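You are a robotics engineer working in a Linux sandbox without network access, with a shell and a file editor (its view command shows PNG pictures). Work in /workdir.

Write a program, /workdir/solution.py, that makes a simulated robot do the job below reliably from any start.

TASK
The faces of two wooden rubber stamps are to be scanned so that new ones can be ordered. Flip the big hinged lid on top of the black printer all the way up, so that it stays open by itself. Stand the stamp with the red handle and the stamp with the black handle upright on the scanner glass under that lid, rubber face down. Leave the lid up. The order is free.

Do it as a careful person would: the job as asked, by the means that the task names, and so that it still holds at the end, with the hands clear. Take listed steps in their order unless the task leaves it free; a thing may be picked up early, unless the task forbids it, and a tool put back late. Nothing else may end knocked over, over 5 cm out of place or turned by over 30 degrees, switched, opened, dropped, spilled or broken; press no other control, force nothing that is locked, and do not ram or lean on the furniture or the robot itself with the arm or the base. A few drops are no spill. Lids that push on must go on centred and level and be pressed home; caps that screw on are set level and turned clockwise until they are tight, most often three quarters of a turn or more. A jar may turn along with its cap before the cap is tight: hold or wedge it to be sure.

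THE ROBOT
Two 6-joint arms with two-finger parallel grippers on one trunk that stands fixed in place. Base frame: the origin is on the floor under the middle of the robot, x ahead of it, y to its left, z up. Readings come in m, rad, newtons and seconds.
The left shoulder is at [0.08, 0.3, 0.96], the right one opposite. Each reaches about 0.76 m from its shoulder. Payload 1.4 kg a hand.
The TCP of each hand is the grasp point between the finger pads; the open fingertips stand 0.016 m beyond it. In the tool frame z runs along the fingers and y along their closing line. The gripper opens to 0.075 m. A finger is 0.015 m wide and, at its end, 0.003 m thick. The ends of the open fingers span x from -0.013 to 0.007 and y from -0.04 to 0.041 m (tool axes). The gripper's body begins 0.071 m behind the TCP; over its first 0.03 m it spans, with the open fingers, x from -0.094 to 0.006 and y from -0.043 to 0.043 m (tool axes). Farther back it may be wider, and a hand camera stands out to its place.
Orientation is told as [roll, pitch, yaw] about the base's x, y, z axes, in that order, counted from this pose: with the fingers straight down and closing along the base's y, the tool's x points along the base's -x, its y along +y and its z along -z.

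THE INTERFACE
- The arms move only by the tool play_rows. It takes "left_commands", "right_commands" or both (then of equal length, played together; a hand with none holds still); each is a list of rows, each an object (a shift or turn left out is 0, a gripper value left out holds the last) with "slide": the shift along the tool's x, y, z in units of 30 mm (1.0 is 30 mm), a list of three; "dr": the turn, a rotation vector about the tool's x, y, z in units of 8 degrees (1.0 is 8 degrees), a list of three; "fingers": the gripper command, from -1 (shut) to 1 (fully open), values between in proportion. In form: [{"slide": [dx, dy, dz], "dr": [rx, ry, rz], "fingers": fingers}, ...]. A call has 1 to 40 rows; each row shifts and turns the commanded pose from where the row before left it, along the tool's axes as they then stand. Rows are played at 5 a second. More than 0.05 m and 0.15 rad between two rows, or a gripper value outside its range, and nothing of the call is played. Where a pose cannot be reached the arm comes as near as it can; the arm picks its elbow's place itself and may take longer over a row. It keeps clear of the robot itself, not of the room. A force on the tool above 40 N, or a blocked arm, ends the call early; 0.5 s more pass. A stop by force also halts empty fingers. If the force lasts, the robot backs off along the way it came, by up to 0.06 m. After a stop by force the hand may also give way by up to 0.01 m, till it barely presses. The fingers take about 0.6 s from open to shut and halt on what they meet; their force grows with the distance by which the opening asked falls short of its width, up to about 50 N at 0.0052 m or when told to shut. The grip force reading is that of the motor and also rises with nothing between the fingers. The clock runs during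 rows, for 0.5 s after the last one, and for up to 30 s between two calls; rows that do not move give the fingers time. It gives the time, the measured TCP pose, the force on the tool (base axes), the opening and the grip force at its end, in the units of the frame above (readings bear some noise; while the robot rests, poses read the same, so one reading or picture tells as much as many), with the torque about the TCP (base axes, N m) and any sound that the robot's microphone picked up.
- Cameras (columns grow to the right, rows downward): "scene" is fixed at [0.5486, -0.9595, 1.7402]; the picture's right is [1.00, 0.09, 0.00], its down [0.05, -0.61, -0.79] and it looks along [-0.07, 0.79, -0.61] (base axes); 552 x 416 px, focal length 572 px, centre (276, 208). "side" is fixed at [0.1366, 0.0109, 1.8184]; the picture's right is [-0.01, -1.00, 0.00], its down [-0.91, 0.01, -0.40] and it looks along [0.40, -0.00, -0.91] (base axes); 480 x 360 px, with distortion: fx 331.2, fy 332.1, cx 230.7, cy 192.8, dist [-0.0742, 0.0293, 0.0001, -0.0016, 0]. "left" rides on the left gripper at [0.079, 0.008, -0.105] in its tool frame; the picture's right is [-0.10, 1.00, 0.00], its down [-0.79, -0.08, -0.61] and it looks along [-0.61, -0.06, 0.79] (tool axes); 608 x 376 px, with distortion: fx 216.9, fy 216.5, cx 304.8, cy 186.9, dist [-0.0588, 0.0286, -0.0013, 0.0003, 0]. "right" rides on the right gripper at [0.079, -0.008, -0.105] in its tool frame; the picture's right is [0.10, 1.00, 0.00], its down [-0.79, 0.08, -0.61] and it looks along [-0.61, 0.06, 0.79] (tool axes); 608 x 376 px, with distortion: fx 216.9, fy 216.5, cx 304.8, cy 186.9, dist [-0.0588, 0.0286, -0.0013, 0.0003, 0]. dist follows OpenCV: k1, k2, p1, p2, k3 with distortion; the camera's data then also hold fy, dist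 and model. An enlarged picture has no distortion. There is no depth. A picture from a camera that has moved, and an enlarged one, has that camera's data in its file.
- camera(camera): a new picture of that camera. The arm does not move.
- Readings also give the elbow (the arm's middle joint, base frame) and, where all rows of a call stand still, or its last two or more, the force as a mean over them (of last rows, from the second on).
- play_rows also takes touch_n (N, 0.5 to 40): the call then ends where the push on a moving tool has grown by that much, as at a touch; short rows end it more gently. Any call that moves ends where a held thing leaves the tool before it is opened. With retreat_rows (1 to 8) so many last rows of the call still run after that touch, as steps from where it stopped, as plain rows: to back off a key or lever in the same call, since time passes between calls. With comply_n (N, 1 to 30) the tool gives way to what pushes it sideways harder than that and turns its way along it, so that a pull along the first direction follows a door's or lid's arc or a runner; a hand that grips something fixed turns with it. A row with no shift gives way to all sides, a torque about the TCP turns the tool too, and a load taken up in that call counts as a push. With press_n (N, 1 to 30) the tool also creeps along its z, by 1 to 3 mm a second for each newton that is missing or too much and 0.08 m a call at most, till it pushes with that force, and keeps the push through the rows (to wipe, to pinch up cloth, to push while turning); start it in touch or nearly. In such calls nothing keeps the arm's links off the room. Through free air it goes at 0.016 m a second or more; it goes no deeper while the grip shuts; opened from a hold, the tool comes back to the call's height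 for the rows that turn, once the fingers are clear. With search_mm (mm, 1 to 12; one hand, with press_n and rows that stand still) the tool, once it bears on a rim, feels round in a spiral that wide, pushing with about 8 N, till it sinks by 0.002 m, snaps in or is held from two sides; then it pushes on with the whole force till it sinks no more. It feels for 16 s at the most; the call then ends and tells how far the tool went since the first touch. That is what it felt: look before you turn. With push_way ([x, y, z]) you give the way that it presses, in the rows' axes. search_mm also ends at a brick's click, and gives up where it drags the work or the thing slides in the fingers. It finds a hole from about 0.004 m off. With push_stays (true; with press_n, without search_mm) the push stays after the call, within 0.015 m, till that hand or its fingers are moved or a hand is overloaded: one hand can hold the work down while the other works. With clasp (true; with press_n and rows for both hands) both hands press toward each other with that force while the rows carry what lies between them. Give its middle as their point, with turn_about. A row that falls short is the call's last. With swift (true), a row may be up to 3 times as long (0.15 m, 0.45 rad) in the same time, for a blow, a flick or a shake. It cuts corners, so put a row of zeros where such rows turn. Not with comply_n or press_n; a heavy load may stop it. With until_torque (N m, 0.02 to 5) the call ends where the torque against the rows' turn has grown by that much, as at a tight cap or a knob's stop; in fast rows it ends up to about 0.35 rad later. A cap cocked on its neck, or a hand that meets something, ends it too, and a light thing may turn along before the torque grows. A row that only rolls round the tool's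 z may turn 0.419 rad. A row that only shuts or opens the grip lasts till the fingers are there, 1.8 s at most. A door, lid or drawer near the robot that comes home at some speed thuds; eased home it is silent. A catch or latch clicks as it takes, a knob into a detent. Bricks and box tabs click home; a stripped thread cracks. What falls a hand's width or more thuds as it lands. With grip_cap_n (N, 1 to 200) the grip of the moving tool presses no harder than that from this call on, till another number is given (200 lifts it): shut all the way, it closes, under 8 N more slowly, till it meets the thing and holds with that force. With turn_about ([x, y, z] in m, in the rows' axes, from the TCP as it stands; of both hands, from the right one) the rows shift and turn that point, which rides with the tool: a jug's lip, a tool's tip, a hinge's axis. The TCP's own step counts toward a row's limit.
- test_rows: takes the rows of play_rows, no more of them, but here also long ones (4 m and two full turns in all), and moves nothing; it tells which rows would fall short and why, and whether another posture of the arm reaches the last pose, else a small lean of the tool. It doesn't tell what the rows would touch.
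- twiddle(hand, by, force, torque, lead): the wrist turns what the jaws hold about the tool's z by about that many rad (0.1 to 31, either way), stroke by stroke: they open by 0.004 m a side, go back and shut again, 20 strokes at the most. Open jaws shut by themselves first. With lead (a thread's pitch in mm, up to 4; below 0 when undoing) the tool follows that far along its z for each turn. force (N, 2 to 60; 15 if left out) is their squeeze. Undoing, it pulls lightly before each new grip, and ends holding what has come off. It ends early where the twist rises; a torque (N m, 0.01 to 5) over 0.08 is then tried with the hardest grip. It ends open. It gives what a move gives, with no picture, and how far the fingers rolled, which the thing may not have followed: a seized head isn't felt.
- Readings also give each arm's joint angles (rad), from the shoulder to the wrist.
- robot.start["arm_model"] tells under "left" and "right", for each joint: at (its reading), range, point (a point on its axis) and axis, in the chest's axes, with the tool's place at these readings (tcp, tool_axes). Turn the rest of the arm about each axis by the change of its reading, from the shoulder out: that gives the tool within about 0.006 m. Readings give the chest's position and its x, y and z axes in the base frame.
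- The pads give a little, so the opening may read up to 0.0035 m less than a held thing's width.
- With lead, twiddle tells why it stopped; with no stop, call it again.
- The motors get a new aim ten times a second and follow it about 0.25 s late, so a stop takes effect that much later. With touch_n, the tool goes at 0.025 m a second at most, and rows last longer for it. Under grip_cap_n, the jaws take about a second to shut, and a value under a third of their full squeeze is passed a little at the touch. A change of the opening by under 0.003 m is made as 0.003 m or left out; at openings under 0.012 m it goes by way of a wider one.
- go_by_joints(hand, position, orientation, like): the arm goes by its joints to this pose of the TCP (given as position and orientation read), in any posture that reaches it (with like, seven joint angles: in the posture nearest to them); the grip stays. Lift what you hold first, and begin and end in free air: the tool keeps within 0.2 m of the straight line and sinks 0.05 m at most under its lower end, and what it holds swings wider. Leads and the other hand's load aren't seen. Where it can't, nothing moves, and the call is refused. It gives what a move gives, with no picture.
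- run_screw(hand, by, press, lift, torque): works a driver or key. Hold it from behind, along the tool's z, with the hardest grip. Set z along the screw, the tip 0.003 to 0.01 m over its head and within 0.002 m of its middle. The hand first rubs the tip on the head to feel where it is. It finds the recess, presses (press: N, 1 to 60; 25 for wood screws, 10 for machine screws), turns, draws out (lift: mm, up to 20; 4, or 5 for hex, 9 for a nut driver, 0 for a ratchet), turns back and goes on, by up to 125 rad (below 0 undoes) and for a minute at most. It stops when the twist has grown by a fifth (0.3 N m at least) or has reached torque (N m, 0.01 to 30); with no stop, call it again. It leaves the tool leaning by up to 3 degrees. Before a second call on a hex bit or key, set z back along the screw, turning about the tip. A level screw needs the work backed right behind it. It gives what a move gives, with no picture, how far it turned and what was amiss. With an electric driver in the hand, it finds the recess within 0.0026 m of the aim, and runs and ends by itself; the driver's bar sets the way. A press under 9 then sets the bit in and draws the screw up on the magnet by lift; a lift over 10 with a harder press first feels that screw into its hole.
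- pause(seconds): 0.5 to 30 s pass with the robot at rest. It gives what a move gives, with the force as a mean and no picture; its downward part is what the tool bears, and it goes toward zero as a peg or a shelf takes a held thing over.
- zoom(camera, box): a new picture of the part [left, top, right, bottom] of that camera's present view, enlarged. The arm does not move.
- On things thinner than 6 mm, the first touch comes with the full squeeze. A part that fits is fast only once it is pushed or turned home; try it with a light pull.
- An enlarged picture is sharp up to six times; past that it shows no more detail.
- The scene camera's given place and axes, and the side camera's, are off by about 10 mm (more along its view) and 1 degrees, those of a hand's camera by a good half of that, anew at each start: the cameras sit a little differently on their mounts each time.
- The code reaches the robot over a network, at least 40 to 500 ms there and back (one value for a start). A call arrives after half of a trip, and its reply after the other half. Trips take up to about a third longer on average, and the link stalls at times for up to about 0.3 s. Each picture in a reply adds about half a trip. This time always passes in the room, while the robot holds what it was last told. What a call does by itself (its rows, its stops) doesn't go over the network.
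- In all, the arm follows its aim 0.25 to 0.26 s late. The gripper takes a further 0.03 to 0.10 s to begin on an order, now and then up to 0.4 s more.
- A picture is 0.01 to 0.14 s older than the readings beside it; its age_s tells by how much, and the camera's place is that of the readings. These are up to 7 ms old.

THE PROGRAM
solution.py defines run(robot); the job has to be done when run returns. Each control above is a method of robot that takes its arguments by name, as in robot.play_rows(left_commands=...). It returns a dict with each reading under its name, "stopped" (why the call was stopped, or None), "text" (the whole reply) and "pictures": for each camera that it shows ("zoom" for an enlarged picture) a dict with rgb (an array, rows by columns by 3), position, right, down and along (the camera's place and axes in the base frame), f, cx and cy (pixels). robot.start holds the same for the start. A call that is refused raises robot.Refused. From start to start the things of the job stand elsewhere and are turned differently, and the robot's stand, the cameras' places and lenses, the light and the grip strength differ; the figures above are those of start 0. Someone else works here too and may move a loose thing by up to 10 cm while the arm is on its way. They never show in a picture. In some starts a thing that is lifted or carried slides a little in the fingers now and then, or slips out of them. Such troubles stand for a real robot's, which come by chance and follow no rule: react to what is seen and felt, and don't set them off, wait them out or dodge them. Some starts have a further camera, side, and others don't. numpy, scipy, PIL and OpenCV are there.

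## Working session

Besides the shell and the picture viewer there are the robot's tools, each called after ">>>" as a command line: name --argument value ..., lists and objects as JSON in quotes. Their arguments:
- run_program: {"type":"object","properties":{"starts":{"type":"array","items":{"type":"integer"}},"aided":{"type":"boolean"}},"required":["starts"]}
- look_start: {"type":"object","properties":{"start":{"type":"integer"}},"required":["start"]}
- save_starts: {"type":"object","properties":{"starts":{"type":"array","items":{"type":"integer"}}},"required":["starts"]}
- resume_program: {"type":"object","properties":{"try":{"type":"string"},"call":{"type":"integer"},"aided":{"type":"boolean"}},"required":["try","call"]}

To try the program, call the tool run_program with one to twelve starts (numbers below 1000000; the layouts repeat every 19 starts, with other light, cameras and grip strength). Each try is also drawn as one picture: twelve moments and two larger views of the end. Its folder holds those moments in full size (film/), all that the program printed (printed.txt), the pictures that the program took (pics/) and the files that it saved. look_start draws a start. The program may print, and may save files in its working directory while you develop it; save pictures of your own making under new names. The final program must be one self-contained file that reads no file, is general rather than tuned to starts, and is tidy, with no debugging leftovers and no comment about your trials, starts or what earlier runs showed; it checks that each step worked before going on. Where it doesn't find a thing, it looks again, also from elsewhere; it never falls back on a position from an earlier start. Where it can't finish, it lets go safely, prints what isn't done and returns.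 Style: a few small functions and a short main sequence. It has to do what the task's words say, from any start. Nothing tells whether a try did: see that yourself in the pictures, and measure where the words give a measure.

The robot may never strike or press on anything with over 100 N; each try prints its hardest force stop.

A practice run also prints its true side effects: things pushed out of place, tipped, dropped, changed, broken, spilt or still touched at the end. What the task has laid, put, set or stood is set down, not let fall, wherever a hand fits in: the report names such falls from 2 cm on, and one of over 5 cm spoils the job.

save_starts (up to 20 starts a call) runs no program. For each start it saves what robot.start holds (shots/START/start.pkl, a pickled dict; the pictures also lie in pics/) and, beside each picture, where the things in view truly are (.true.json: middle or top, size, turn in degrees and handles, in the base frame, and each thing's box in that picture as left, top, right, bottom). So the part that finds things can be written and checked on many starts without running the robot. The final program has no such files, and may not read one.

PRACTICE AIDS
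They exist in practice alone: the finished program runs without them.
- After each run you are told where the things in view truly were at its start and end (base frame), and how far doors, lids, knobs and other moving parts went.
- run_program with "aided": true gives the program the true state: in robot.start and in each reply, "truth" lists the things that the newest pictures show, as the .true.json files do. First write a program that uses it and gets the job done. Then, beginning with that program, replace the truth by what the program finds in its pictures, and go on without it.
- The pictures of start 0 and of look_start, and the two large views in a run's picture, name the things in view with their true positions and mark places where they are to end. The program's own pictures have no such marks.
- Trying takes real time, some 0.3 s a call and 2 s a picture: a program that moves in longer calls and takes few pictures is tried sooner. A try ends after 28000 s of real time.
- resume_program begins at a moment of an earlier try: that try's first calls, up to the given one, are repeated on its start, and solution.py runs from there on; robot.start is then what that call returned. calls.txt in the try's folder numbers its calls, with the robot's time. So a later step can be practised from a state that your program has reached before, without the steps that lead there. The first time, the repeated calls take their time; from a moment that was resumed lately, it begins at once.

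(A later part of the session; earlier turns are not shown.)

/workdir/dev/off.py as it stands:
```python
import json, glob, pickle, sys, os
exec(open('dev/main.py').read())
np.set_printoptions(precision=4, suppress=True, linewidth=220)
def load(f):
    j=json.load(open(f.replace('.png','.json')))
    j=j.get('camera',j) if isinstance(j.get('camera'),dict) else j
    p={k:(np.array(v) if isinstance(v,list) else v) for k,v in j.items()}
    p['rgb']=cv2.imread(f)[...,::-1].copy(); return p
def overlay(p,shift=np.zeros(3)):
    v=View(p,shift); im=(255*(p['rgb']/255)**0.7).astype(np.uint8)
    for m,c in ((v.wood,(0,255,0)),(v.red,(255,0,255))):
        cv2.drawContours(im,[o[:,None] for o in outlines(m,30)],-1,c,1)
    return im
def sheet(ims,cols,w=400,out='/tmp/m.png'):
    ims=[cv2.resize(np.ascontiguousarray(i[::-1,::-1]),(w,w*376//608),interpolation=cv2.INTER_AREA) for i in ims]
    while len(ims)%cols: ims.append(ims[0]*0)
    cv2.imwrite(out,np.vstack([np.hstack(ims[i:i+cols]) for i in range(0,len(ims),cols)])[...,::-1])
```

```bash
cd /workdir && wc -l dev/main.py && cat dev/main.py
```

```text
745 dev/main.py
"""Flips the printer's scanner lid up and stands both rubber stamps on the glass.

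The left hand's camera finds the lid's label, the glass and the stamps by colour and fits their
known shapes to the outlines. The right hand feels for the lid's edge and lifts it with one
fingertip. The left hand carries each stamp by its knob. Lengths are in m, angles in degrees.
"""
import itertools
from collections import namedtuple

import cv2
import numpy as np
from scipy.optimize import least_squares
from scipy.spatial.transform import Rotation

UP = np.array([0.0, 0.0, 1.0])
DESK, GLASS, LID = 0.72, 0.842, 0.864  # heights of the three surfaces

# The printer's frame has its origin in the middle of the shut lid's top front edge.
LABEL_AT, LABEL_HALF = np.array([0.031, 0.11, 0.0]), (0.025, 0.0175, 0.0)
GLASS_AT, GLASS_HALF = np.array([0.124, 0.0, GLASS - LID]), (0.105, 0.13, 0.0)
BODY_AT, BODY_HALF = np.array([0.142, -0.032, -0.07]), (0.144, 0.182, 0.074)
HINGE = 0.255

# A stamp's wooden block, and how far its knob's ridge and its rubber face lie from the block's middle.
BLOCK_HALF, TO_KNOB, TO_FACE = (0.0248, 0.012, 0.0066), 0.043, 0.0115
HANDLE = [(0.0066, 0.0057), (0.03, 0.0046), (TO_KNOB, 0.0121), (0.0565, 0.0073)]  # heights and radii

# In the tool's frame: joint springs, the pads' middle, and balls (x, y, z, radius) around the low parts.
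STIFFNESS = np.array([80.0, 80.0, 80.0, 10.0, 10.0, 10.0])
PADS, OPEN = np.array([-0.003, 0.0, 0.0]), 0.046
LOWER_TIP, SHUT_TIPS = np.array([-0.003, 0.03, 0.016]), np.array([0.0, 0.0, 0.016])
GRASP_TILT = 63  # at more tilt than this the camera would meet the desk
PRISING, LIFTING = (-18, 65, -87), (-18, 80, -87)  # heading, tilt and roll of the hand at the lid
HAND = np.array([[0, 0.025, 0.016, 0.01], [0, -0.025, 0.016, 0.01], [0, 0.035, -0.05, 0.028],
                 [0, -0.035, -0.05, 0.028], [0.085, 0.008, -0.113, 0.04]])

COLOURS = {"red", "black"}
Stamp = namedtuple("Stamp", "colour middle axes")


class Unfinished(Exception):
    """A step that could not be done."""


# ---------------------------------------------------------------- geometry

def spin(order, angles):
    return Rotation.from_euler(order, angles, degrees=True).as_matrix()


def aim(yaw, tilt, roll=0):
    """Tool axes with the fingers tilted from straight down toward the heading yaw."""
    return spin("ZY", [yaw, -tilt]) @ np.diag([-1.0, 1.0, -1.0]) @ spin("z", roll)


def heading(yaw):
    return spin("z", yaw)[:, 0]


def corners(half):
    return np.array(list(itertools.product((-1, 1), repeat=3))) * half


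def rings(profile):
    return np.array([radius * heading(yaw) + height * UP for height, radius in profile for yaw in range(0, 360, 15)])


STAMP_PARTS = [corners(BLOCK_HALF), rings(HANDLE[:2]), rings(HANDLE[1:])]
STANDING = [spin("z", yaw) for yaw in range(0, 180, 45)]
LYING = [spin("z", yaw) @ tip for tip in (spin("x", 90), spin("y", 107)) for yaw in range(0, 360, 45)]


def stands(stamp):
    return stamp.axes[2, 2] > 0.9


def box_distance(points, middle, half):
    return np.linalg.norm((np.abs(points - middle) - half).clip(0), axis=-1)


class Frame:
    """A level frame, given by its origin and its heading."""

    def __init__(self, origin=(0, 0, 0), yaw=0.0):
        self.origin, self.yaw, self.axes = np.array(origin, float), yaw, spin("z", yaw)

    def world(self, points):
        return self.origin + np.asarray(points) @ self.axes.T

    def local(self, points):
        return (points - self.origin) @ self.axes


# ---------------------------------------------------------------- the arms

class Arm:
    """One arm. Its moves place the tool point `tip` and are told in the axes of `frame`."""

    def __init__(self, robot, hand):
        self.robot, self.hand, self.reading = robot, hand, robot.start
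        model, chest = robot.start["arm_model"][hand], np.array(robot.start["chest position"])
        free = np.ptp(model["range"], axis=1) > 0
        self.zero, self.range = np.array(model["at"])[free], np.array(model["range"])[free]
        self.pivots = np.array(model["point"])[free] + chest
        self.shafts = np.array([a / np.linalg.norm(a) for a in np.array(model["axis"])[free]])
        self.rest = chest + model["tcp"], Rotation.from_matrix(np.transpose(model["tool_axes"])).as_matrix()
        self.frame, self.tip, self.lens_shift = Frame(), PADS, np.zeros(3)
        self.command = self.pose()
        self.goal, self.turn = self.command

    def pose(self):
        place, angles = self.reading[self.hand + "_position"], self.reading[self.hand + "_orientation"]
        return np.array(place), spin("xyz", np.degrees(angles)) @ aim(0, 0)

    def at(self):
        place, axes = self.pose()
        return self.frame.local(place + axes @ self.tip)

    def facing(self):
        """The level direction in which the fingers point."""
        return heading(np.degrees(np.arctan2(self.turn[1, 2], self.turn[0, 2])))

    def width(self):
        return self.reading[self.hand + "_gripper_width"]

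    def holds(self):
        return self.width() > 0.006

    def force(self):
        return self.reading[self.hand + "_ft_force"] @ self.frame.axes

    def bearing(self, point):
        x, y, _ = point - self.pivots[0]
        return np.degrees(np.arctan2(y, x))

    def forward(self, joints):
        """The tip's place, the tool's axes, and how both change with each joint."""
        turn, shift, pivots, shafts = np.eye(3), np.zeros(3), [], []
        for pivot, shaft, angle in zip(self.pivots, self.shafts, joints - self.zero):
            pivots.append(turn @ pivot + shift)
            shafts.append(turn @ shaft)
            turn = turn @ cv2.Rodrigues(shaft * angle)[0]
            shift = pivots[-1] - turn @ pivot
        axes = turn @ self.rest[1]
        place = turn @ self.rest[0] + shift + axes @ self.tip
        return place, axes, np.hstack([np.cross(shafts, place - pivots), 0.2 * np.array(shafts)]).T

    def solve(self, point, axes):
        """Joint angles that bring the tip nearest to a pose, and by how much they miss it."""
        joints = self.zero
        for _ in range(100):
            place, turn, rates = self.forward(joints)
            miss = np.r_[point - place, 0.2 * Rotation.from_matrix(axes @ turn.T).as_rotvec()]
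            if np.linalg.norm(miss) < 1e-4:
                break
            change = rates.T @ np.linalg.solve(rates @ rates.T + 1e-4 * np.eye(6), miss)
            joints = np.clip(joints + change * min(1, 0.4 / np.abs(change).max()), *(self.range + [0.005, -0.005]).T)
        return joints, np.linalg.norm(miss)

    def reaches(self, point, axes):
        """Whether the arm gets there with its elbow well bent; a stretched arm does not hold still."""
        joints, miss = self.solve(point, axes)
        return miss < 0.001 and joints[2] > np.radians(50)

    def strain(self, point, axes):
        """A cost, in m, for a pose that is out of reach or folds the arm onto itself."""
        joints, miss = self.solve(point, axes)
        return 2 * miss + max(joints[2] - np.radians(157), 0) ** 2

    def move(self, point, turn=None, push=(0, 0, 0), step=0.03, opening=None, **options):
        """Goes straight to a pose, with the soft joints wound up so that the tip pushes with `push` N there."""
        self.goal, self.turn = point, self.turn if turn is None else self.frame.axes @ turn
        joints, _ = self.solve(self.frame.world(point), self.turn)
        joints = joints + self.frame.axes @ push @ self.forward(joints)[2][:3] / STIFFNESS
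        place, axes, _ = self.forward(np.clip(joints, *(self.range + [0.005, -0.005]).T))
        start, held = self.command
        self.command = place - axes @ self.tip, axes
        shift, twist = self.command[0] - start, Rotation.from_matrix(held.T @ axes).as_rotvec()
        count = int(np.clip(np.ceil(max(np.linalg.norm(shift) / step, np.linalg.norm(twist) / 0.12)), 1, 40))
        rows = [{"slide": (shift @ held @ cv2.Rodrigues(twist * k / count)[0] / count / 0.03).tolist(),
                 "dr": (np.degrees(twist) / count / 8).tolist()} for k in range(count)]
        return self.play(rows, opening, **options)

    def stand_by(self, point, yaw, tilt, opening=None):
        """Goes to a pose in free air, drawn back toward the shoulder as far as the arm needs."""
        places = [point - back * heading(self.bearing(point)) for back in np.arange(0, 0.2, 0.015)]
        self.move(next((p for p in places if self.reaches(p, aim(yaw, tilt))), point), aim(yaw, tilt), opening=opening)

    def play(self, rows, opening=None, **options):
        """Plays rows, and tells whether they ran to their end."""
        if opening is not None:
            rows[0]["fingers"] = 2 * opening / 0.075 - 1
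        self.reading = self.robot.play_rows(**{self.hand + "_commands": rows}, **options)
        short = self.reading["stopped"] or "out of reach" in self.reading["text"]
        if short:
            self.command = self.pose()
        return not short

    def grip(self, opening, **options):
        self.play([{}, {}], opening, **options)

    def look(self, box=None):
        if box is None:
            picture = self.robot.camera(camera=self.hand)["pictures"][self.hand]
        else:
            picture = self.robot.zoom(camera=self.hand, box=box)["pictures"]["zoom"]
        return View(picture, self.lens_shift)


# ---------------------------------------------------------------- seeing

class View:
    """A picture with its camera's place, and its colours freed of their cast."""

    def __init__(self, picture, lens_shift):
        self.axes = np.array([picture["right"], picture["down"], picture["along"]])
        self.place = picture["position"] + lens_shift @ self.axes
        self.focal, self.bend = picture["f"], np.array(picture.get("dist", np.zeros(5)), float)
        self.lens = np.array([[self.focal, 0, picture["cx"]], [0, picture.get("fy", self.focal), picture["cy"]], [0, 0, 1]])
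        rgb = cv2.GaussianBlur(picture["rgb"].astype(np.float32), (0, 0), 0.8) + 4
        usable = rgb[(rgb.max(2) > 30) & (rgb.max(2) < 245)]
        self.rgb = rgb / np.median(usable / usable[:, 1:2], axis=0)
        self.size = np.array(rgb.shape[1::-1])
        red, green, blue = self.rgb.transpose(2, 0, 1)
        warmth, hue = (red - blue) / (red + 5), (green - blue) / np.maximum(red - blue, 1)
        self.woodiness = ((warmth - 0.2) / 0.3).clip(0, 1) * (hue > 0.27) * (hue < 0.62) * (red > 30)
        self.wood, self.red = self.woodiness > 0.62, (warmth > 0.39) & (hue <= 0.27) & (red > 30)

    def flat(self, pixels):
        return cv2.undistortPoints(np.array(pixels, float).reshape(-1, 1, 2), self.lens, self.bend)[:, 0]

    def ray(self, pixel):
        way = np.append(self.flat(pixel), 1) @ self.axes
        return way / np.linalg.norm(way)

    def on_level(self, pixel, height):
        way = self.ray(pixel)
        return self.place + way * (height - self.place[2]) / min(way[2], -0.02)

    def pixels(self, points):
        seen = (np.reshape(points, (-1, 3)) - self.place) @ self.axes.T
        return cv2.projectPoints(seen, np.zeros(3), np.zeros(3), self.lens, self.bend)[0][:, 0]

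    def scale(self, point):
        """Pixels to the metre at a point."""
        return self.focal / max((point - self.place) @ self.axes[2], 0.02)

    def patch(self, point, radius):
        """Mask of the pixels that look at a ball."""
        mask = np.zeros(self.wood.shape, np.uint8)
        middle = self.pixels(point)[0].clip(-9999, 9999).astype(int)
        return cv2.circle(mask, middle.tolist(), int(radius * self.scale(point)) + 1, 1, -1) > 0

    def ring(self, outline, near, far):
        """Mask of a band round an outline."""
        outside = cv2.fillConvexPoly(np.ones(self.wood.shape, np.uint8), cv2.convexHull(outline), 0)
        distance = cv2.distanceTransform(outside, cv2.DIST_L2, 3)
        return (distance > near) & (distance <= far)

    def box(self, point, radius):
        """A part of the picture, of the picture's own shape, that holds a ball."""
        half = self.size / self.size[1] * np.clip(radius * self.scale(point), self.size[1] / 12, self.size[1] / 2)
        middle = self.pixels(point)[0].clip(half, self.size - half)
        return np.r_[middle - half, middle + half].round().astype(int).tolist()

    def fit(self, outline, half, middle, poses):
        """Fits a box to the convex parts of an outline. Gives its middle, its axes and the misfit in m."""
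        hull = cv2.convexHull(outline)
        rim = self.flat([p for p in outline[::1 + len(outline) // 160] if (p > 0).all() and (p < self.size - 1).all()
                         and cv2.pointPolygonTest(hull, p.tolist(), True) < 2])

        def placed(x, pose):
            return x[:3], Rotation.from_euler("zxy", x[3:]).as_matrix() @ pose

        def gaps(x, pose):
            place, axes = placed(x, pose)
            seen = (place + corners(half) @ axes.T - self.place) @ self.axes.T
            shape = seen[:, :2] / seen[:, 2:].clip(0.01)
            shape = shape[cv2.convexHull(shape.astype(np.float32), returnPoints=False)[:, 0]]
            normals = (np.roll(shape, -1, 0) - shape)[:, ::-1] * [1, -1]
            normals /= np.linalg.norm(normals, axis=1, keepdims=True) + 1e-12
            outside = (rim @ normals.T - (shape * normals).sum(1)).max(1) * self.focal - 1
            return np.r_[outside / 1.5, x[4:] / 0.05]

        tries = [(least_squares(gaps, np.r_[middle, 0, 0, 0], args=(pose,), loss="soft_l1", max_nfev=40,
                                x_scale=[0.01] * 3 + [0.1] * 3), pose) for pose in poses]
        best, pose = min(tries, key=lambda t: t[0].cost)
        return *placed(best.x, pose), 1.5 * np.abs(best.fun).mean() / self.scale(best.x[:3])

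    def match(self, middle, axes, reach):
        """Shifts a stamp's block to where its outline lies best on the wood's, and gives its middle."""
        margin = int(reach * self.scale(middle))
        wood, best = np.pad(self.woodiness.astype(np.float32), margin), (-1, middle)
        for share in 1 + np.linspace(-1, 1, 11) * reach / np.linalg.norm(middle - self.place):
            place = self.place + share * (middle - self.place)
            hull = cv2.convexHull((16 * self.pixels(place + STAMP_PARTS[0] @ axes.T)).astype(np.int32))
            shape = cv2.dilate(cv2.fillConvexPoly(np.zeros(self.wood.shape, np.float32), hull, 1, shift=4), None)
            edge = shape - cv2.GaussianBlur(shape, (0, 0), margin / 6.5)
            _, score, _, shift = cv2.minMaxLoc(cv2.matchTemplate(wood, edge / (edge.clip(0).sum() + 1), cv2.TM_CCORR))
            if score > best[0]:
                best = score, place + (np.array(shift) - margin) @ self.axes[:2] / self.scale(place)
        return best[1]

    def silhouette(self, middle, axes):
        """Points along a stamp's outline in its own axes, their outward normals in the picture, and which are wood."""
        shapes = [self.pixels(middle + part @ axes.T).astype(np.float32) for part in STAMP_PARTS]
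< truncated lines 309-429 >
..., key=lambda o: np.linalg.norm(o.mean(0) - view.pixels(place)))[:1]:
            guess = view.place + view.ray(outline.mean(0)) * distance
            for pose in poses:
                middle, axes, misfit = view.fit(outline, BLOCK_HALF, guess, [pose])
                if misfit < 0.001 and np.linalg.norm(middle - guess) < 0.5 * distance:
                    score, middle, axes = view.snap(middle, axes)
                    yield score - handicap, middle, axes


def measure_stamp(view, place):
    """The stamp whose block is seen in the direction of `place`, or None."""
    best, stamp = 0.6, None
    for score, middle, axes in stamp_poses(view, place):
        if score > best:
            red = view.red[view.patch(middle + TO_KNOB * axes[:, 2], 0.009)]
            best, stamp = score, Stamp("red" if red.sum() > 0.3 * red.size else "black", middle, axes)
        if best > 0.8:
            break
    return stamp


def stamps_in_view(arm, place, within):
    """The stamps that are seen near a place and on its level, by colour."""
    view, stamps = arm.look(), []
    for outline in outlines(view.wood, 30):
        guess = view.on_level(outline.mean(0), place[2])
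        area = cv2.contourArea(outline) / view.scale(guess) ** 2
        around = view.rgb[view.ring(outline, 3, 8)]
        if np.linalg.norm(guess - place) < within and 1e-4 < area < 5e-3 and np.mean(around[:, 2] > 0.65 * around[:, 0]) > 0.55:
            stamps.append(measure_stamp(arm.look(view.box(guess + 0.012 * UP, 0.06)), guess))
    stamps = [s for s in stamps if s and abs(s.middle[2] - place[2]) < 0.06]
    return {s.colour: s for s in sorted(stamps, key=lambda s: -np.linalg.norm(s.middle - place))}


def follow(arm, stamp):
    """Finds a stamp again close to where it is expected, whatever lies behind it; or None."""
    view = arm.look(arm.look().box(stamp.middle + 0.02 * stamp.axes[:, 2], 0.055))
    score, middle, axes = view.snap(view.match(stamp.middle, stamp.axes, 0.028), stamp.axes)
    return Stamp(stamp.colour, middle, axes) if score > 0.55 else None


def survey(arm, stations, place, within, wanted):
    """The stamps round a place by colour, looked for from one station after another until the wanted ones are seen."""
    stamps, place = {}, place + TO_FACE * UP
    for point, yaw, tilt in stations:
        arm.stand_by(point, yaw, tilt, opening=0)
        stamps = stamps_in_view(arm, place, within) | stamps
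        if wanted <= set(stamps):
            break
    return {c: s._replace(middle=np.append(s.middle[:2], place[2])) for c, s in stamps.items()}


def survey_desk(arm, wanted):
    stations = [((0.36, 0.26, 0.99), -10, 20), ((0.48, 0.25, 0.99), -15, 22), ((0.33, 0.15, 1.0), -30, 12),
                ((0.42, 0.36, 1.0), 10, 15), ((0.42, 0.0, 1.02), -50, 15)]
    return survey(arm, stations, np.array([0.5, 0.18, DESK]), 0.4, wanted)


def survey_glass(arm, spot, wanted):
    yaw = arm.bearing(spot)
    stations = [(spot - back * heading(yaw + swing) + height * UP, yaw + swing, tilt)
                for swing, back, height, tilt in [(0, 0.11, 0.18, 40), (-25, 0.11, 0.14, 45), (15, 0.17, 0.18, 30)]]
    return survey(arm, stations, spot, 0.2, wanted)


def lid_stands(arm, printer):
    """Whether the upright lid is seen, dark before the wall."""
    upper = printer.world([HINGE - 0.02, 0.08, 0.18])
    arm.move([0.42, 0.28, 1.05], aim(arm.bearing(upper) + 18, 58), opening=0)
    view = arm.look()
    return np.median(view.rgb[view.patch(upper, 0.02)]) < 0.5 * np.percentile(view.rgb, 70)


# ---------------------------------------------------------------- the lid

def touch_top(arm, y):
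    """Height at which the fingertip comes to rest on the shut lid."""
    arm.move([0.035, y, 0.045], aim(*PRISING))
    arm.move([0.035, y, -0.035], step=0.006)
    top = arm.at()[2]
    arm.move([0.035, y, top + 0.03], step=0.015)
    return top


def touch_edge(arm, y, top):
    """Creeps toward the lid's front edge. Gives where it is, or None if the lid stands open."""
    arm.move([-0.055, y, top + 0.025], aim(*PRISING), step=0.015, opening=0.06)
    arm.move([-0.046, y, top - 0.014], step=0.015)
    for x in np.arange(-0.036, 0.045, 0.004):
        arm.move([x, y, top - 0.014], step=0.003)
        if x - arm.at()[0] > 0.0052:
            return arm.at()[0]
    return None


def prise_lid(arm, y, top, edge):
    """Slides the fingertip into the slot under the lid and lifts ever harder, until the catch gives."""
    arm.move([edge + 0.005, y, top - 0.055], step=0.004)
    if arm.at()[2] < top - 0.033:
        return False
    arm.move(arm.at(), push=(8, 0, -2), step=0.004)
    seat = arm.at()[2]
    for lift in np.arange(3, 36, 1.5):
        x, _, z = arm.at()
        if not arm.move([x, y, z], push=(max(6, 0.4 * lift), 0, lift), step=0.008) or arm.at()[2] > seat + 0.015:
            return True
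    return False


def lid_angle(arm, hinge):
    """The angle of a lid that rests on the fingertip."""
    x, _, z = arm.at() - hinge
    return np.degrees(np.arctan2(z, -x) + np.arcsin(0.018 / np.hypot(x, z)))


def under_lid(hinge, angle, radius):
    return hinge + spin("y", angle) @ [-radius, 0, -0.018]


def swing_lid(arm, hinge, radius, until):
    """Pushes the lid round its hinge from below, as hard as it needs, with the hand ever more in line with the arm."""
    last = [12 + arm.bearing(arm.frame.world(under_lid(hinge, 80, radius))) - arm.frame.yaw, 100, -90]
    force = 3
    for _ in range(20):
        angle = min(lid_angle(arm, hinge) + 12, until + 4)
        share = np.clip((angle - 25) / 50, 0, 1)
        turn = aim(*((1 - share) * np.array(LIFTING) + share * np.array(last)))
        arm.move(under_lid(hinge, angle, radius), turn, push=force * spin("y", angle)[:, 2], step=0.012)
        force = np.clip(force + 0.3 * (angle - lid_angle(arm, hinge)), 0, 25)
        if lid_angle(arm, hinge) > until:
            return


def ease_home(arm, hinge):
    """Eases the lid against its stop, and tells whether the stop was felt as a jump in lag and force."""
    (_, y, z), efforts = arm.at(), []
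    for x in hinge[0] + np.arange(-0.043, 0.006, 0.002):
        moved = arm.move([x, y, z], step=0.001)
        efforts.append((x - arm.at()[0]) / 0.0025 - arm.force()[0] / 12)
        if not moved or efforts[-1] > np.median(efforts) + 1.5:
            return lid_angle(arm, hinge) > 81
    return False


def raise_lid(arm, hinge):
    """Lifts the loose lid's edge, then gets well under the lid with shut fingers and pushes it upright."""
    if lid_angle(arm, hinge) < 20:
        arm.move(arm.at(), aim(*LIFTING), push=(4, 0, 2), step=0.012)
        arm.move(under_lid(hinge, lid_angle(arm, hinge), 0.21), push=(2, 0, 1), step=0.012)
        swing_lid(arm, hinge, 0.21, 21)
    arm.move([hinge[0] - 0.28, *arm.at()[1:]], aim(*LIFTING), step=0.015)
    arm.tip, hinge = SHUT_TIPS, hinge - [0, 0.02, 0]
    arm.move(under_lid(hinge, 9, 0.28), opening=0)
    arm.move(under_lid(hinge, 12, 0.2), step=0.015)
    swing_lid(arm, hinge, 0.18, 70)
    return ease_home(arm, hinge)


def open_lid(arm, watcher, printer):
    """Opens the lid with a hand that is turned on its side, while the other hand's camera checks the result."""
    arm.move([0.42, -0.2, 0.97], aim(0, 50, -45), opening=0.06)
    arm.frame, arm.tip = printer, LOWER_TIP
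    middle = np.interp(printer.origin[0], [0.49, 0.59], [-0.04, -0.085])
    top, front, stops = touch_top(arm, middle), 0.0, 0
    for y in middle + np.array([0, -0.015, 0.015, -0.025, 0.025]):
        edge = touch_edge(arm, y, top)
        front = front if edge is None else edge
        if edge is None or prise_lid(arm, y, top, edge):
            stops += raise_lid(arm, np.array([front + HINGE, y, top]))
        arm.move(arm.at() - [0.06, 0, 0], step=0.012)
        arm.tip = LOWER_TIP
        arm.move([-0.06, y, top + 0.12], aim(*PRISING))
        if stops and (stops > 1 or lid_stands(watcher, printer)):
            break
    arm.frame, arm.tip = Frame(), PADS
    arm.move([0.38, -0.32, 1.0], aim(0, 35))
    if stops < 2 and not lid_stands(watcher, printer):
        raise Unfinished("the lid is not up, and no stamp is on the glass")


# ---------------------------------------------------------------- the stamps

def plan_spot(arm, printer, taken):
    """A free place on the glass, and the least tilt of the hand that reaches it."""
    for tilt in range(46, 72, 2):
        x, y, _ = np.array(GLASS_HALF) - np.interp(tilt, [46, 62], [0.06, 0.042])
        spots = printer.world([GLASS_AT + [dx, dy, 0] for dx in np.arange(0.004 - x, x, 0.004)
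                               for dy in np.arange(y - (0 if taken else 0.058), -y, -0.004)])
        way = heading(arm.bearing(printer.world(GLASS_AT + [-x, y, 0])))
        for other in taken:
            ahead, aside = (spots - other) @ way, (spots - other) @ np.cross(UP, way)
            spots = spots[np.hypot(ahead.clip(None, 0), aside) > 0.069]
        spot = spots[np.argmin(spots @ way)]
        if arm.reaches(spot + 0.08 * UP, aim(arm.bearing(spot), tilt)):
            break
    return spot, tilt


def plan_grasp(arm, printer, stamp, tilt, others):
    """A score for the room that hand and arm have at a stamp, and the heading that gives them most."""
    knob, best = stamp.middle + TO_KNOB * UP, (-1, 0)
    for swing in range(-72, 73, 12):
        yaw = arm.bearing(knob) + swing
        balls = knob + HAND[:, :3] @ aim(yaw, tilt).T
        room = [box_distance(printer.local(balls), BODY_AT, BODY_HALF)]
        room += [box_distance(balls, other.middle + 0.022 * UP, (0.022, 0.022, 0.034)) for other in others]
        strain = arm.strain(knob + 0.03 * UP - 0.02 * heading(yaw), aim(yaw, tilt))
        best = max(best, (min((room - HAND[:, 3]).min(), 0) - 1e-4 * abs(swing) - strain, yaw))
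    return best


def plan_move(arm, printer, stamp, stamps):
    """A score for taking this stamp next, with its colour, its spot on the glass and the hand's tilt there."""
    others = [other for other in stamps.values() if other is not stamp]
    spot, tilt = plan_spot(arm, printer, [other.middle - TO_FACE * UP for other in others if other.middle[2] > GLASS])
    return plan_grasp(arm, printer, stamp, min(tilt, GRASP_TILT), others)[0], stamp.colour, spot, tilt


def approach(arm, printer, stamp, tilt, others):
    """Looks at a stamp from above, then takes the open hand to just short of it. Gives the stamp, or None if it has gone."""
    yaw, place = arm.bearing(stamp.middle), stamp.middle
    arm.stand_by(place + 0.15 * UP - 0.02 * heading(yaw), yaw, 25, opening=0.06)
    seen = stamps_in_view(arm, place, 0.15)
    stamp = seen.pop(stamp.colour, None)
    if not stamp or not stands(stamp) or np.linalg.norm(stamp.middle - place) > 0.05:
        return None
    yaw = plan_grasp(arm, printer, stamp, tilt, (others | seen).values())[1]
    before = stamp.middle + TO_KNOB * stamp.axes[:, 2] + 0.03 * UP - 0.02 * heading(yaw)
    arrived = arm.move(before + 0.06 * UP, aim(yaw, tilt)) and arm.move(before, step=0.015)
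    return stamp if arrived else None


def close_in(arm, stamp):
    """Brings the open fingers round a stamp's knob, looking again at every step. Gives the stamp, or None."""
    goal = arm.goal
    for slack in (0, 1, 1, 1.3, 1.6, 2):
        stamp = follow(arm, stamp)
        if not stamp or not stands(stamp):
            return None
        miss = stamp.middle + (TO_KNOB - 0.001) * stamp.axes[:, 2] - arm.at()
        if np.linalg.norm(miss @ arm.turn / [0.0035, 0.003, 0.006]) < slack:
            return stamp
        goal = goal + miss
        arm.move(goal + 0.03 * UP - 0.02 * arm.facing(), step=0.015, opening=OPEN)
        arm.move(goal, step=0.01)
    return None


def set_down(arm, goal):
    """Lowers the held stamp, from a little over `goal`, until the surface bears it."""
    goal = goal + 0.018 * UP
    arm.move(goal, step=0.005)
    free = np.clip(arm.at()[2] - goal[2], 0.003, 0.007)
    for _ in range(12):
        goal = goal - 0.004 * UP
        arm.move(goal, step=0.004)
        if arm.at()[2] - goal[2] > free + 0.006:
            break


def carry(arm, stamp, spot, tilt):
    """Takes the stamp between the fingers to a spot on the glass and stands it there. Tells whether it got there."""
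    arm.grip(0.03)
    arm.grip(0, grip_cap_n=25)
    way, start, axes = heading(arm.bearing(spot)), arm.at(), arm.pose()[1]
    goal = spot + (start[2] - (GLASS if start[2] > GLASS else DESK) + 0.003) * UP
    rise = np.append((start - 0.02 * heading(arm.bearing(start)))[:2], goal[2] + 0.04)
    for point, turn in [(start + 0.03 * UP, None), (rise, None), (goal - 0.11 * way + 0.04 * UP, aim(arm.bearing(spot), tilt)),
                        (goal - 0.035 * way + 0.035 * UP, None)]:
        if not arm.holds():
            return False
        arm.move(point, turn, step=0.015)
    change = arm.pose()[1] @ axes.T
    unslid = stamp._replace(middle=arm.at() + change @ (stamp.middle - start), axes=change @ stamp.axes)
    if arm.holds():
        set_down(arm, goal + unslid.middle - (follow(arm, unslid) or unslid).middle)
    return arm.holds()


def withdraw(arm):
    """Opens the fingers and takes the hand up and away."""
    arm.grip(OPEN)
    arm.move(arm.at() + 0.045 * UP - 0.035 * arm.facing(), step=0.008)
    arm.move(np.append(arm.at()[:2], 1.0))


def place_stamps(arm, printer):
    """Moves stamps to the glass until both are seen standing where they were set down."""
    stamps, spots, placed = {}, {}, set()
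    for _ in range(8):
        stamps |= survey_desk(arm, COLOURS - placed)
        moves = [plan_move(arm, printer, s, stamps) for c, s in stamps.items() if c not in placed and stands(s)]
        if not moves:
            break
        _, colour, spot, tilt = max(moves, key=lambda move: move[0])
        stamp = approach(arm, printer, stamps.pop(colour), min(tilt, GRASP_TILT), stamps)
        stamp = stamp and close_in(arm, stamp)
        if stamp and carry(arm, stamp, spot, tilt):
            stamps[colour], spots[colour] = stamp._replace(middle=spot + TO_FACE * UP), spot
        withdraw(arm)
        seen = survey_glass(arm, spot, COLOURS - {c for c, s in stamps.items() if s.middle[2] < GLASS})
        placed = {c for c in spots.keys() & seen if stands(seen[c]) and np.linalg.norm(seen[c].middle - spots[c]) < 0.05}
        stamps |= {c: seen[c] for c in seen.keys() - placed}
        if placed == COLOURS:
            return
    raise Unfinished("not standing on the glass: the stamp with the " + " and the ".join(COLOURS - placed) + " handle")


def run(robot):
    left, right = Arm(robot, "left"), Arm(robot, "right")
    try:
        calibrate_camera(left)
        printer = find_printer(left)
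        left.move([0.36, 0.3, 1.0], aim(-10, 20))
        open_lid(right, left, printer)
        place_stamps(left, printer)
    except (Unfinished, robot.Refused) as reason:
        print("Not done:", reason)
    left.move([0.38, 0.3, 1.02], aim(0, 30))
```

```bash
cd /workdir && cat dev/wrap.py; cat dev/lg.sh dev/ll.sh; ls runs | tail -20
```

```text
import sys as _sys, pickle as _pickle
np.set_printoptions(precision=4, suppress=True, linewidth=220)
_LOG = open("log.txt", "w")
def _say(*a): print(*a, file=_LOG, flush=True)
def _truth(r):
    out = []
    for t in r.get("truth", []) or []:
        if t["name"] == "scanner lid": out.append(f"lid {t['now']} piv {t['pivot'][:2]}")
        if "stamp" in t["name"]: out.append(f"{t['name'][:4]} {t['centre']} y{t['yaw']:.0f} t{t['tilt']}")
    return " | ".join(out)
_play = Arm.play
def _logged_play(self, rows, opening=None, **options):
    f = _sys._getframe(2); cmd = self.command
    while f.f_code.co_name in ("_faulty", "p", "move"): f = f.f_back
    ok = _play(self, rows, opening, **options)
    r = self.reading; p, R = self.pose()
    _say(f"{f.f_code.co_name[:10]}:{f.f_lineno} t{r['t']:.0f}", self.at(), "e", np.round(1000 * (p - cmd[0]), 1), np.round(np.degrees(Rotation.from_matrix(R @ cmd[1].T).as_rotvec())), "F", np.round(r[self.hand + "_ft_force"]), "w", self.width(), "el%.0f" % np.degrees(r[self.hand + "_joint angles"][3]), (r["stopped"] or "")[:90] + (" OUT-OF-REACH" if "out of reach" in r["text"] else ""), _truth(r))
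    return ok
Arm.play = _logged_play
def _spy(name, show):
    g = globals(); f = g[name]
    def w(*a, **k):
        out = f(*a, **k); _say("==", name, show(out, *a)); return out
    g[name] = w
_spy("calibrate_camera", lambda o, a: np.round(1000 * a.lens_shift, 1))
_spy("printer_frame", lambda o, *a: (o.origin, round(o.yaw, 1)))
_spy("plan_spot", lambda o, *a: o)
_spy("survey_desk", lambda o, *a: {k: v.middle for k, v in o.items()})
_spy("survey_glass", lambda o, *a: {k: v.middle for k, v in o.items()})
_spy("follow", lambda o, a, s: (_scores(),) + (o and (o.colour, "shift", np.round(1000 * (o.middle - s.middle), 1), "knob-pads in tool", np.round(1000 * (o.middle + TO_KNOB * o.axes[:, 2] - a.at()) @ a.turn, 1)) or ()))
_snap = View.snap; _SC = []
def _logged_snap(self, m, a):
    o = _snap(self, m, a); _SC.append(round(float(o[0]), 2)); return o
View.snap = _logged_snap
def _scores():
    s = sorted(_SC)[::-1][:2]; _SC.clear(); return s
_spy("measure_stamp", lambda o, *a: (_scores(), o and (o.colour, o.middle, o.axes[:, 2].round(2))))
_spy("plan_grasp", lambda o, arm, p, s, *a: (s.colour, round(o[0], 4), round(o[1] - arm.bearing(s.middle))))
for _n in ("touch_top", "touch_edge", "prise_lid", "raise_lid", "lid_stands"): _spy(_n, lambda o, *a: o)
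_spy("close_in", lambda o, *a: bool(o))
_spy("approach", lambda o, *a: bool(o))
_spy("carry", lambda o, *a: bool(o))
#!/bin/bash
# lg.sh run [from-pattern]
sed -n "/${2:-plan_spot}/,\$p" runs/$1/log.txt | sed -E 's/lid [-0-9.]+ piv \[[^]]*\] \|//; s/ F \[[^]]*\]//; s/\] \[[-0-9. ]*\] w/] w/; s/measure_stamp //; s/knob-pads in tool/kp/; s/array//g; s/  +/ /g' | cut -c1-${W:-200}
#!/bin/bash
# lid log
for r in "$@"; do echo "### $r"; sed -n '/== touch_edge/,/survey_desk/p' runs/$r/log.txt | grep -v "^   fit\|^stand_by\|^lid_stands\|survey_desk\|^touch_edge" | sed -E 's/ \| (paid|true).*//; s/  +/ /g; s/stopped in row ([0-9]+) \(right hand\): /STOP\1 /; s/ w 0\.0[0-9]*//; s/swing_lid/sw/; s/prise_lid/pr/; s/piv \[([0-9.]+),[^]]*\]/\1/; s/\] \[[-0-9. ]*\] F/] F/' | awk '/^pr/{last=$0; n++; next} {if(last!=""){print n" x "last; last=""; n=0} print}' | cut -c1-${W:-190}; done
028_start66
028_start67
029_start1001
029_start1002
029_start1003
029_start1004
029_start68
029_start69
029_start70
029_start71
029_start72
029_start73
029_start74
029_start75
030_start57
030_start58
030_start62
030_start69
030_start72
030_start75
```

```bash
cd /workdir && sed -n 303,432p dev/main.py
```

```text
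    def silhouette(self, middle, axes):
        """Points along a stamp's outline in its own axes, their outward normals in the picture, and which are wood."""
        shapes = [self.pixels(middle + part @ axes.T).astype(np.float32) for part in STAMP_PARTS]
        orders, found = [cv2.convexHull(shape, returnPoints=False)[:, 0] for shape in shapes], []
        for part, shape, order in zip(STAMP_PARTS, shapes, orders):
            others = [s[o] for s, o in zip(shapes, orders) if s is not shape]
            for a, b in zip(order, np.roll(order, -1)):
                edge, length = shape[b] - shape[a], np.linalg.norm(shape[b] - shape[a])
                for share in np.arange(3, min(length, 600), 6) / length:
                    if all(cv2.pointPolygonTest(o, (shape[a] + share * edge).tolist(), True) < -2 for o in others):
                        found.append([*part[a] + share * (part[b] - part[a]), *edge[::-1] * [1, -1] / length, shape is shapes[0]])
        found = np.reshape(found, (-1, 6))
        return found[:, :3], found[:, 3:5], found[:, 5] > 0

    def edges(self, pixels, normals, wooden, reach):
        """For each pixel the clearest edge near it along its normal, and how far it can be trusted."""
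        layers, steps = np.dstack([np.log(self.rgb + 10), self.woodiness]), np.linspace(-1, 1, 41)
        lines = pixels[:, None] + normals[:, None] * steps[:, None] * reach
        inner, outer = (cv2.remap(layers, (lines + side * normals[:, None]).astype(np.float32), None, cv2.INTER_LINEAR,
                                  borderMode=cv2.BORDER_REPLICATE) for side in (-2, 2))
        jumps = np.where(wooden[:, None], (inner - outer)[..., 3].clip(0), np.linalg.norm((inner - outer)[..., :3], axis=2))
        best = np.arange(len(lines)), (jumps * (1 - 0.5 * steps ** 2)).argmax(1)
        return lines[best], (jumps[best] / 0.3).clip(0, 1)

    def snap(self, middle, axes):
        """Pulls a stamp's outline onto the edges near it. Gives the share of it that they bear out, its middle and its axes."""
        for reach in np.array([0.005, 0.004, 0.003, 0.002, 0.002]) * self.scale(middle):
            points, normals, wooden = self.silhouette(middle, axes)
            if min(wooden.sum(), (~wooden).sum()) < 5:
                return 0, middle, axes
            edges, trust = self.edges(self.pixels(middle + points @ axes.T), normals, wooden, reach)

            def gaps(x):
                moved = self.pixels(middle + x[:3] + points @ (cv2.Rodrigues(x[3:])[0] @ axes).T)
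                return np.r_[trust * ((moved - edges) * normals).sum(1), x[3:] / 0.05]

            best = least_squares(gaps, np.zeros(6), loss="cauchy", f_scale=reach / 8, x_scale=[0.01] * 3 + [0.2] * 3, max_nfev=15)
            middle, axes = middle + best.x[:3], cv2.Rodrigues(best.x[3:])[0] @ axes
        good = (np.abs(best.fun[:-3]) < 0.0007 * self.scale(middle) * trust) & (trust > 0.5)
        return (good[wooden].mean() + good[~wooden].mean()) / 2, middle, axes


def outlines(mask, least, thinnest=3):
    """Outlines of the mask's patches of at least that many pixels, without thin spurs, the largest first."""
    brush = cv2.getStructuringElement(cv2.MORPH_ELLIPSE if thinnest > 3 else cv2.MORPH_RECT, (thinnest, thinnest))
    mask = cv2.morphologyEx(mask.astype(np.uint8), cv2.MORPH_OPEN, brush)
    found = cv2.findContours(mask, cv2.RETR_EXTERNAL, cv2.CHAIN_APPROX_NONE)[0]
    return sorted((c[:, 0] for c in found if cv2.contourArea(c) >= least), key=cv2.contourArea, reverse=True)


def calibrate_camera(arm):
    """Measures how the camera sits on its mount, from the open fingertips seen against the wall."""
    for yaw in (10, 25, 0):
        arm.move([0.42, 0.33, 1.0], aim(yaw, 65), opening=0.075)
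        view, (place, axes) = arm.look(), arm.pose()
        tips = place + np.array([[0.005, -0.039, 0.016], [0.005, 0.039, 0.016]]) @ axes.T
        across = []
        for u, v in view.pixels(tips).astype(int):
            window = view.rgb[v - 30:v + 30, u - 30:u + 30, 1]
            rows, columns = np.nonzero(window < (np.median(window[0]) + window.min()) / 2)
            end = rows <= rows.min() + 2
            way = view.ray([u - 30 + columns[end].mean(), v - 30 + rows.min()])
            across.append(np.eye(3) - np.outer(way, way))
        shift = np.linalg.solve(sum(across), sum(a @ (tip - view.place) for a, tip in zip(across, tips)))
        if np.linalg.norm(shift) < 0.02 and np.linalg.norm(across[0] @ (tips[0] - view.place - shift)) < 0.002:
            arm.lens_shift = view.axes @ shift
            return


def find_label(view):
    """The outline of the bright label with the orange heading on the black lid, or None."""
    red, _, blue = view.rgb.transpose(2, 0, 1)
    orange = blue < 0.75 * red
    for level in (130, 100, 170, 75):
        for outline in outlines(red > level, 20):
            area = cv2.contourArea(outline) / view.scale(view.on_level(outline.mean(0), LID)) ** 2
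            if 1.5e-4 < area < 4e-3:
                inside, around = view.ring(outline, -1, 0), view.ring(outline, 2, 4 + len(outline) / 40)
                on_black = np.percentile(red[around], 80) < 0.5 * np.median(red[inside]) and orange[around].mean() < 0.1
                if on_black and 0.1 < orange[inside].mean() < 0.6:
                    return outline
    return None


def printer_frame(arm, middle, axes, part_at):
    """The printer's frame from the fitted pose of one of its level parts."""
    yaw = (np.degrees(np.arctan2(axes[1, 0], axes[0, 0])) + 90) % 180 - 90
    level = Rotation.align_vectors([UP], [axes[:, 2]])[0].as_matrix()
    origin = arm.at() + level @ (middle - arm.at()) - spin("z", yaw) @ part_at
    return Frame([origin[0], origin[1], LID], yaw)


def find_printer(arm):
    """Spots the label from afar and then measures it from close by."""
    for place, yaw, tilt in [((0.42, 0.22, 1.05), -30, 45), ((0.42, 0.08, 1.08), -25, 40), ((0.45, 0.3, 1.1), 0, 35),
                             ((0.42, 0.0, 1.1), -50, 45)]:
        arm.stand_by(place, yaw, tilt)
        view = arm.look()
        outline = find_label(view)
        if outline is None:
            continue
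        label = view.on_level(outline.mean(0), LID)
        yaw = arm.bearing(label)
        arm.stand_by(label - 0.03 * heading(yaw) + 0.1 * UP, yaw, 38)
        view = arm.look()
        outline = find_label(view)
        if outline is None:
            continue
        label = view.on_level(outline.mean(0), LID)
        view = arm.look(view.box(label, 0.045))
        outline = find_label(view)
        if outline is not None:
            middle, axes, misfit = view.fit(outline, LABEL_HALF, label, [spin("z", a) for a in (-30, 0, 30)])
            if misfit < 0.0006:
                return printer_frame(arm, middle, axes, LABEL_AT)
    raise Unfinished("the printer's lid was not found")


def stamp_poses(view, place):
    """Fits of a stamp, first standing and then lying, to the wood that is seen in the direction of `place`."""
    distance, thick = np.linalg.norm(place - view.place), int(0.0035 * view.scale(place)) | 1
    for poses, thinnest, handicap in (STANDING, 3, 0), (STANDING, thick, 0), (LYING, 3, 0.07):
        found = outlines(view.wood, 1e-4 * view.scale(place) ** 2, thinnest)
        for outline in sorted(found, key=lambda o: np.linalg.norm(o.mean(0) - view.pixels(place)))[:1]:
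            guess = view.place + view.ray(outline.mean(0)) * distance
            for pose in poses:
                middle, axes, misfit = view.fit(outline, BLOCK_HALF, guess, [pose])
                if misfit < 0.001 and np.linalg.norm(middle - guess) < 0.5 * distance:
                    score, middle, axes = view.snap(middle, axes)
```

```bash
cd /workdir && cat /tmp/t12.py; cat /tmp/t15.py | head -60; ls shots/0 shots/0/*
```

```text
import glob,re,sys,numpy as np
np.set_printoptions(precision=0,suppress=True,linewidth=200)
N=lambda s:np.array(re.findall(r'-?\d+\.?\d*(?:e-?\d+)?',s),float)
for r in sorted(glob.glob(sys.argv[1])):
    T=open(r+'/log.txt').read()
    pf=N(re.search(r'== printer_frame (.*)',T)[1].replace('float64',''))
    piv=[N(x) for x in re.findall(r'piv \[([^]]*)\]',T)]
    out=f"{r[5:]} origin err {1000*(pf[:2]-[piv[0][0]-0.255,piv[0][1]+0.032])} yaw {pf[3]} slid {1000*(piv[-1]-piv[0])}"
    g=piv[-1]+[-0.126,0.032]
    last={n:N(re.findall(n+r' (\[[^]]*\] y-?\d+)',T)[-1]) for n in ('paid','true')}
    for m in re.finditer(r'== plan_spot \(array\(\[([^]]*)\]\), (\d+)\)(?:(?!== plan_spot).)*?== close_in True',T,re.S):
        sp=N(m[1]); p=min(last.values(),key=lambda v:np.linalg.norm(v[:2]-sp[:2])); a=np.radians(p[3])
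        ex=np.array([26*abs(np.cos(a))+13*abs(np.sin(a)),26*abs(np.sin(a))+13*abs(np.cos(a))])
        c=1000*(np.array([0.105,0.13])-abs(p[:2]-g))
        out+=f" | t{m[2]} err {1000*(p[:2]-sp[:2])} centre {c} foot {(c-ex).min():.0f}"
    print(out)
exec(open('dev/off.py').read())
import re
np.set_printoptions(precision=1,suppress=True,linewidth=200)
N=lambda s:np.array(re.findall(r'-?\d+\.?\d*(?:e-?\d+)?',s),float)
class A:
    def __init__(s,p): s.p=p
    def at(s): return s.p
EA=[];EB=[]
for r in sorted(glob.glob('runs/02[89]_*')):
    T=open(r+'/log.txt').read()
    pf=N(re.search(r'== printer_frame (.*)',T)[1].replace('float64','')); printer=Frame(pf[:3],pf[3])
    shift=N(re.search(r'== calibrate_camera (.*)',T)[1])/1000
    at=N(re.findall(r'\nstand_by:\d+ t\d+ \[([^]]*)\]',T)[-1])
    fs=sorted(glob.glob(r+'/pics/*_left.png')); p=load(fs[-1]); view=View(p,shift)
    middle=printer.world(GLASS_AT)
    red, green, blue = cv2.GaussianBlur(view.rgb,(0,0),1.0).transpose(2,0,1)
    tint = np.log(green ** 2 / (red * blue))
    lvl=np.median(tint[view.patch(middle, 0.06)])
    mask = (tint > 0.5 * lvl) & view.patch(middle, 0.22)
    outline = outlines(mask, 2000, 7)[0]
    m, axes, misfit = view.fit(outline, GLASS_HALF, middle, [printer.axes])
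    g=printer_frame(A(at), m, axes, GLASS_AT)
    out=f"{r[5:]} lvl {lvl:.2f} misfit {misfit*1000:.2f} z {1000*(m[2]-GLASS):.0f} up {np.degrees(axes[:2,2])} yaw {pf[3]} -> {g.yaw:.1f} d {1000*(g.origin-printer.origin)[:2]}"
    piv=[N(x) for x in re.findall(r'piv \[([^]]*)\]',T)]
    if piv:
        G=piv[-1]+[-0.126,0.032]
        last={n:N(re.findall(n+r' (\[[^]]*\] y-?\d+)',T)[-1]) for n in ('paid','true')}
        for mm in re.finditer(r'== plan_spot \(array\(\[([^]]*)\]\), (\d+)\)(?:(?!== plan_spot).)*?== close_in True',T,re.S):
            sp=N(mm[1]); q=min(last.values(),key=lambda v:np.linalg.norm(v[:2]-sp[:2]))
            ea=1000*(q[:2]-G-(printer.local(sp)-GLASS_AT)[:2]); eb=1000*(q[:2]-G-(g.local(sp)-GLASS_AT)[:2]); EA.append(ea); EB.append(eb)
            out+=f" | {ea} {eb}"
    print(out)
print(np.mean(EA,0),np.std(EA,0),np.mean(EB,0),np.std(EB,0))
shots/0/start.pkl

shots/0:
pics
start.pkl

shots/0/pics:
000_left.json
000_left.png
000_left.true.json
000_right.json
000_right.png
000_right.true.json
000_scene.json
000_scene.png
000_scene.true.json
000_side.json
000_side.png
000_side.true.json
```

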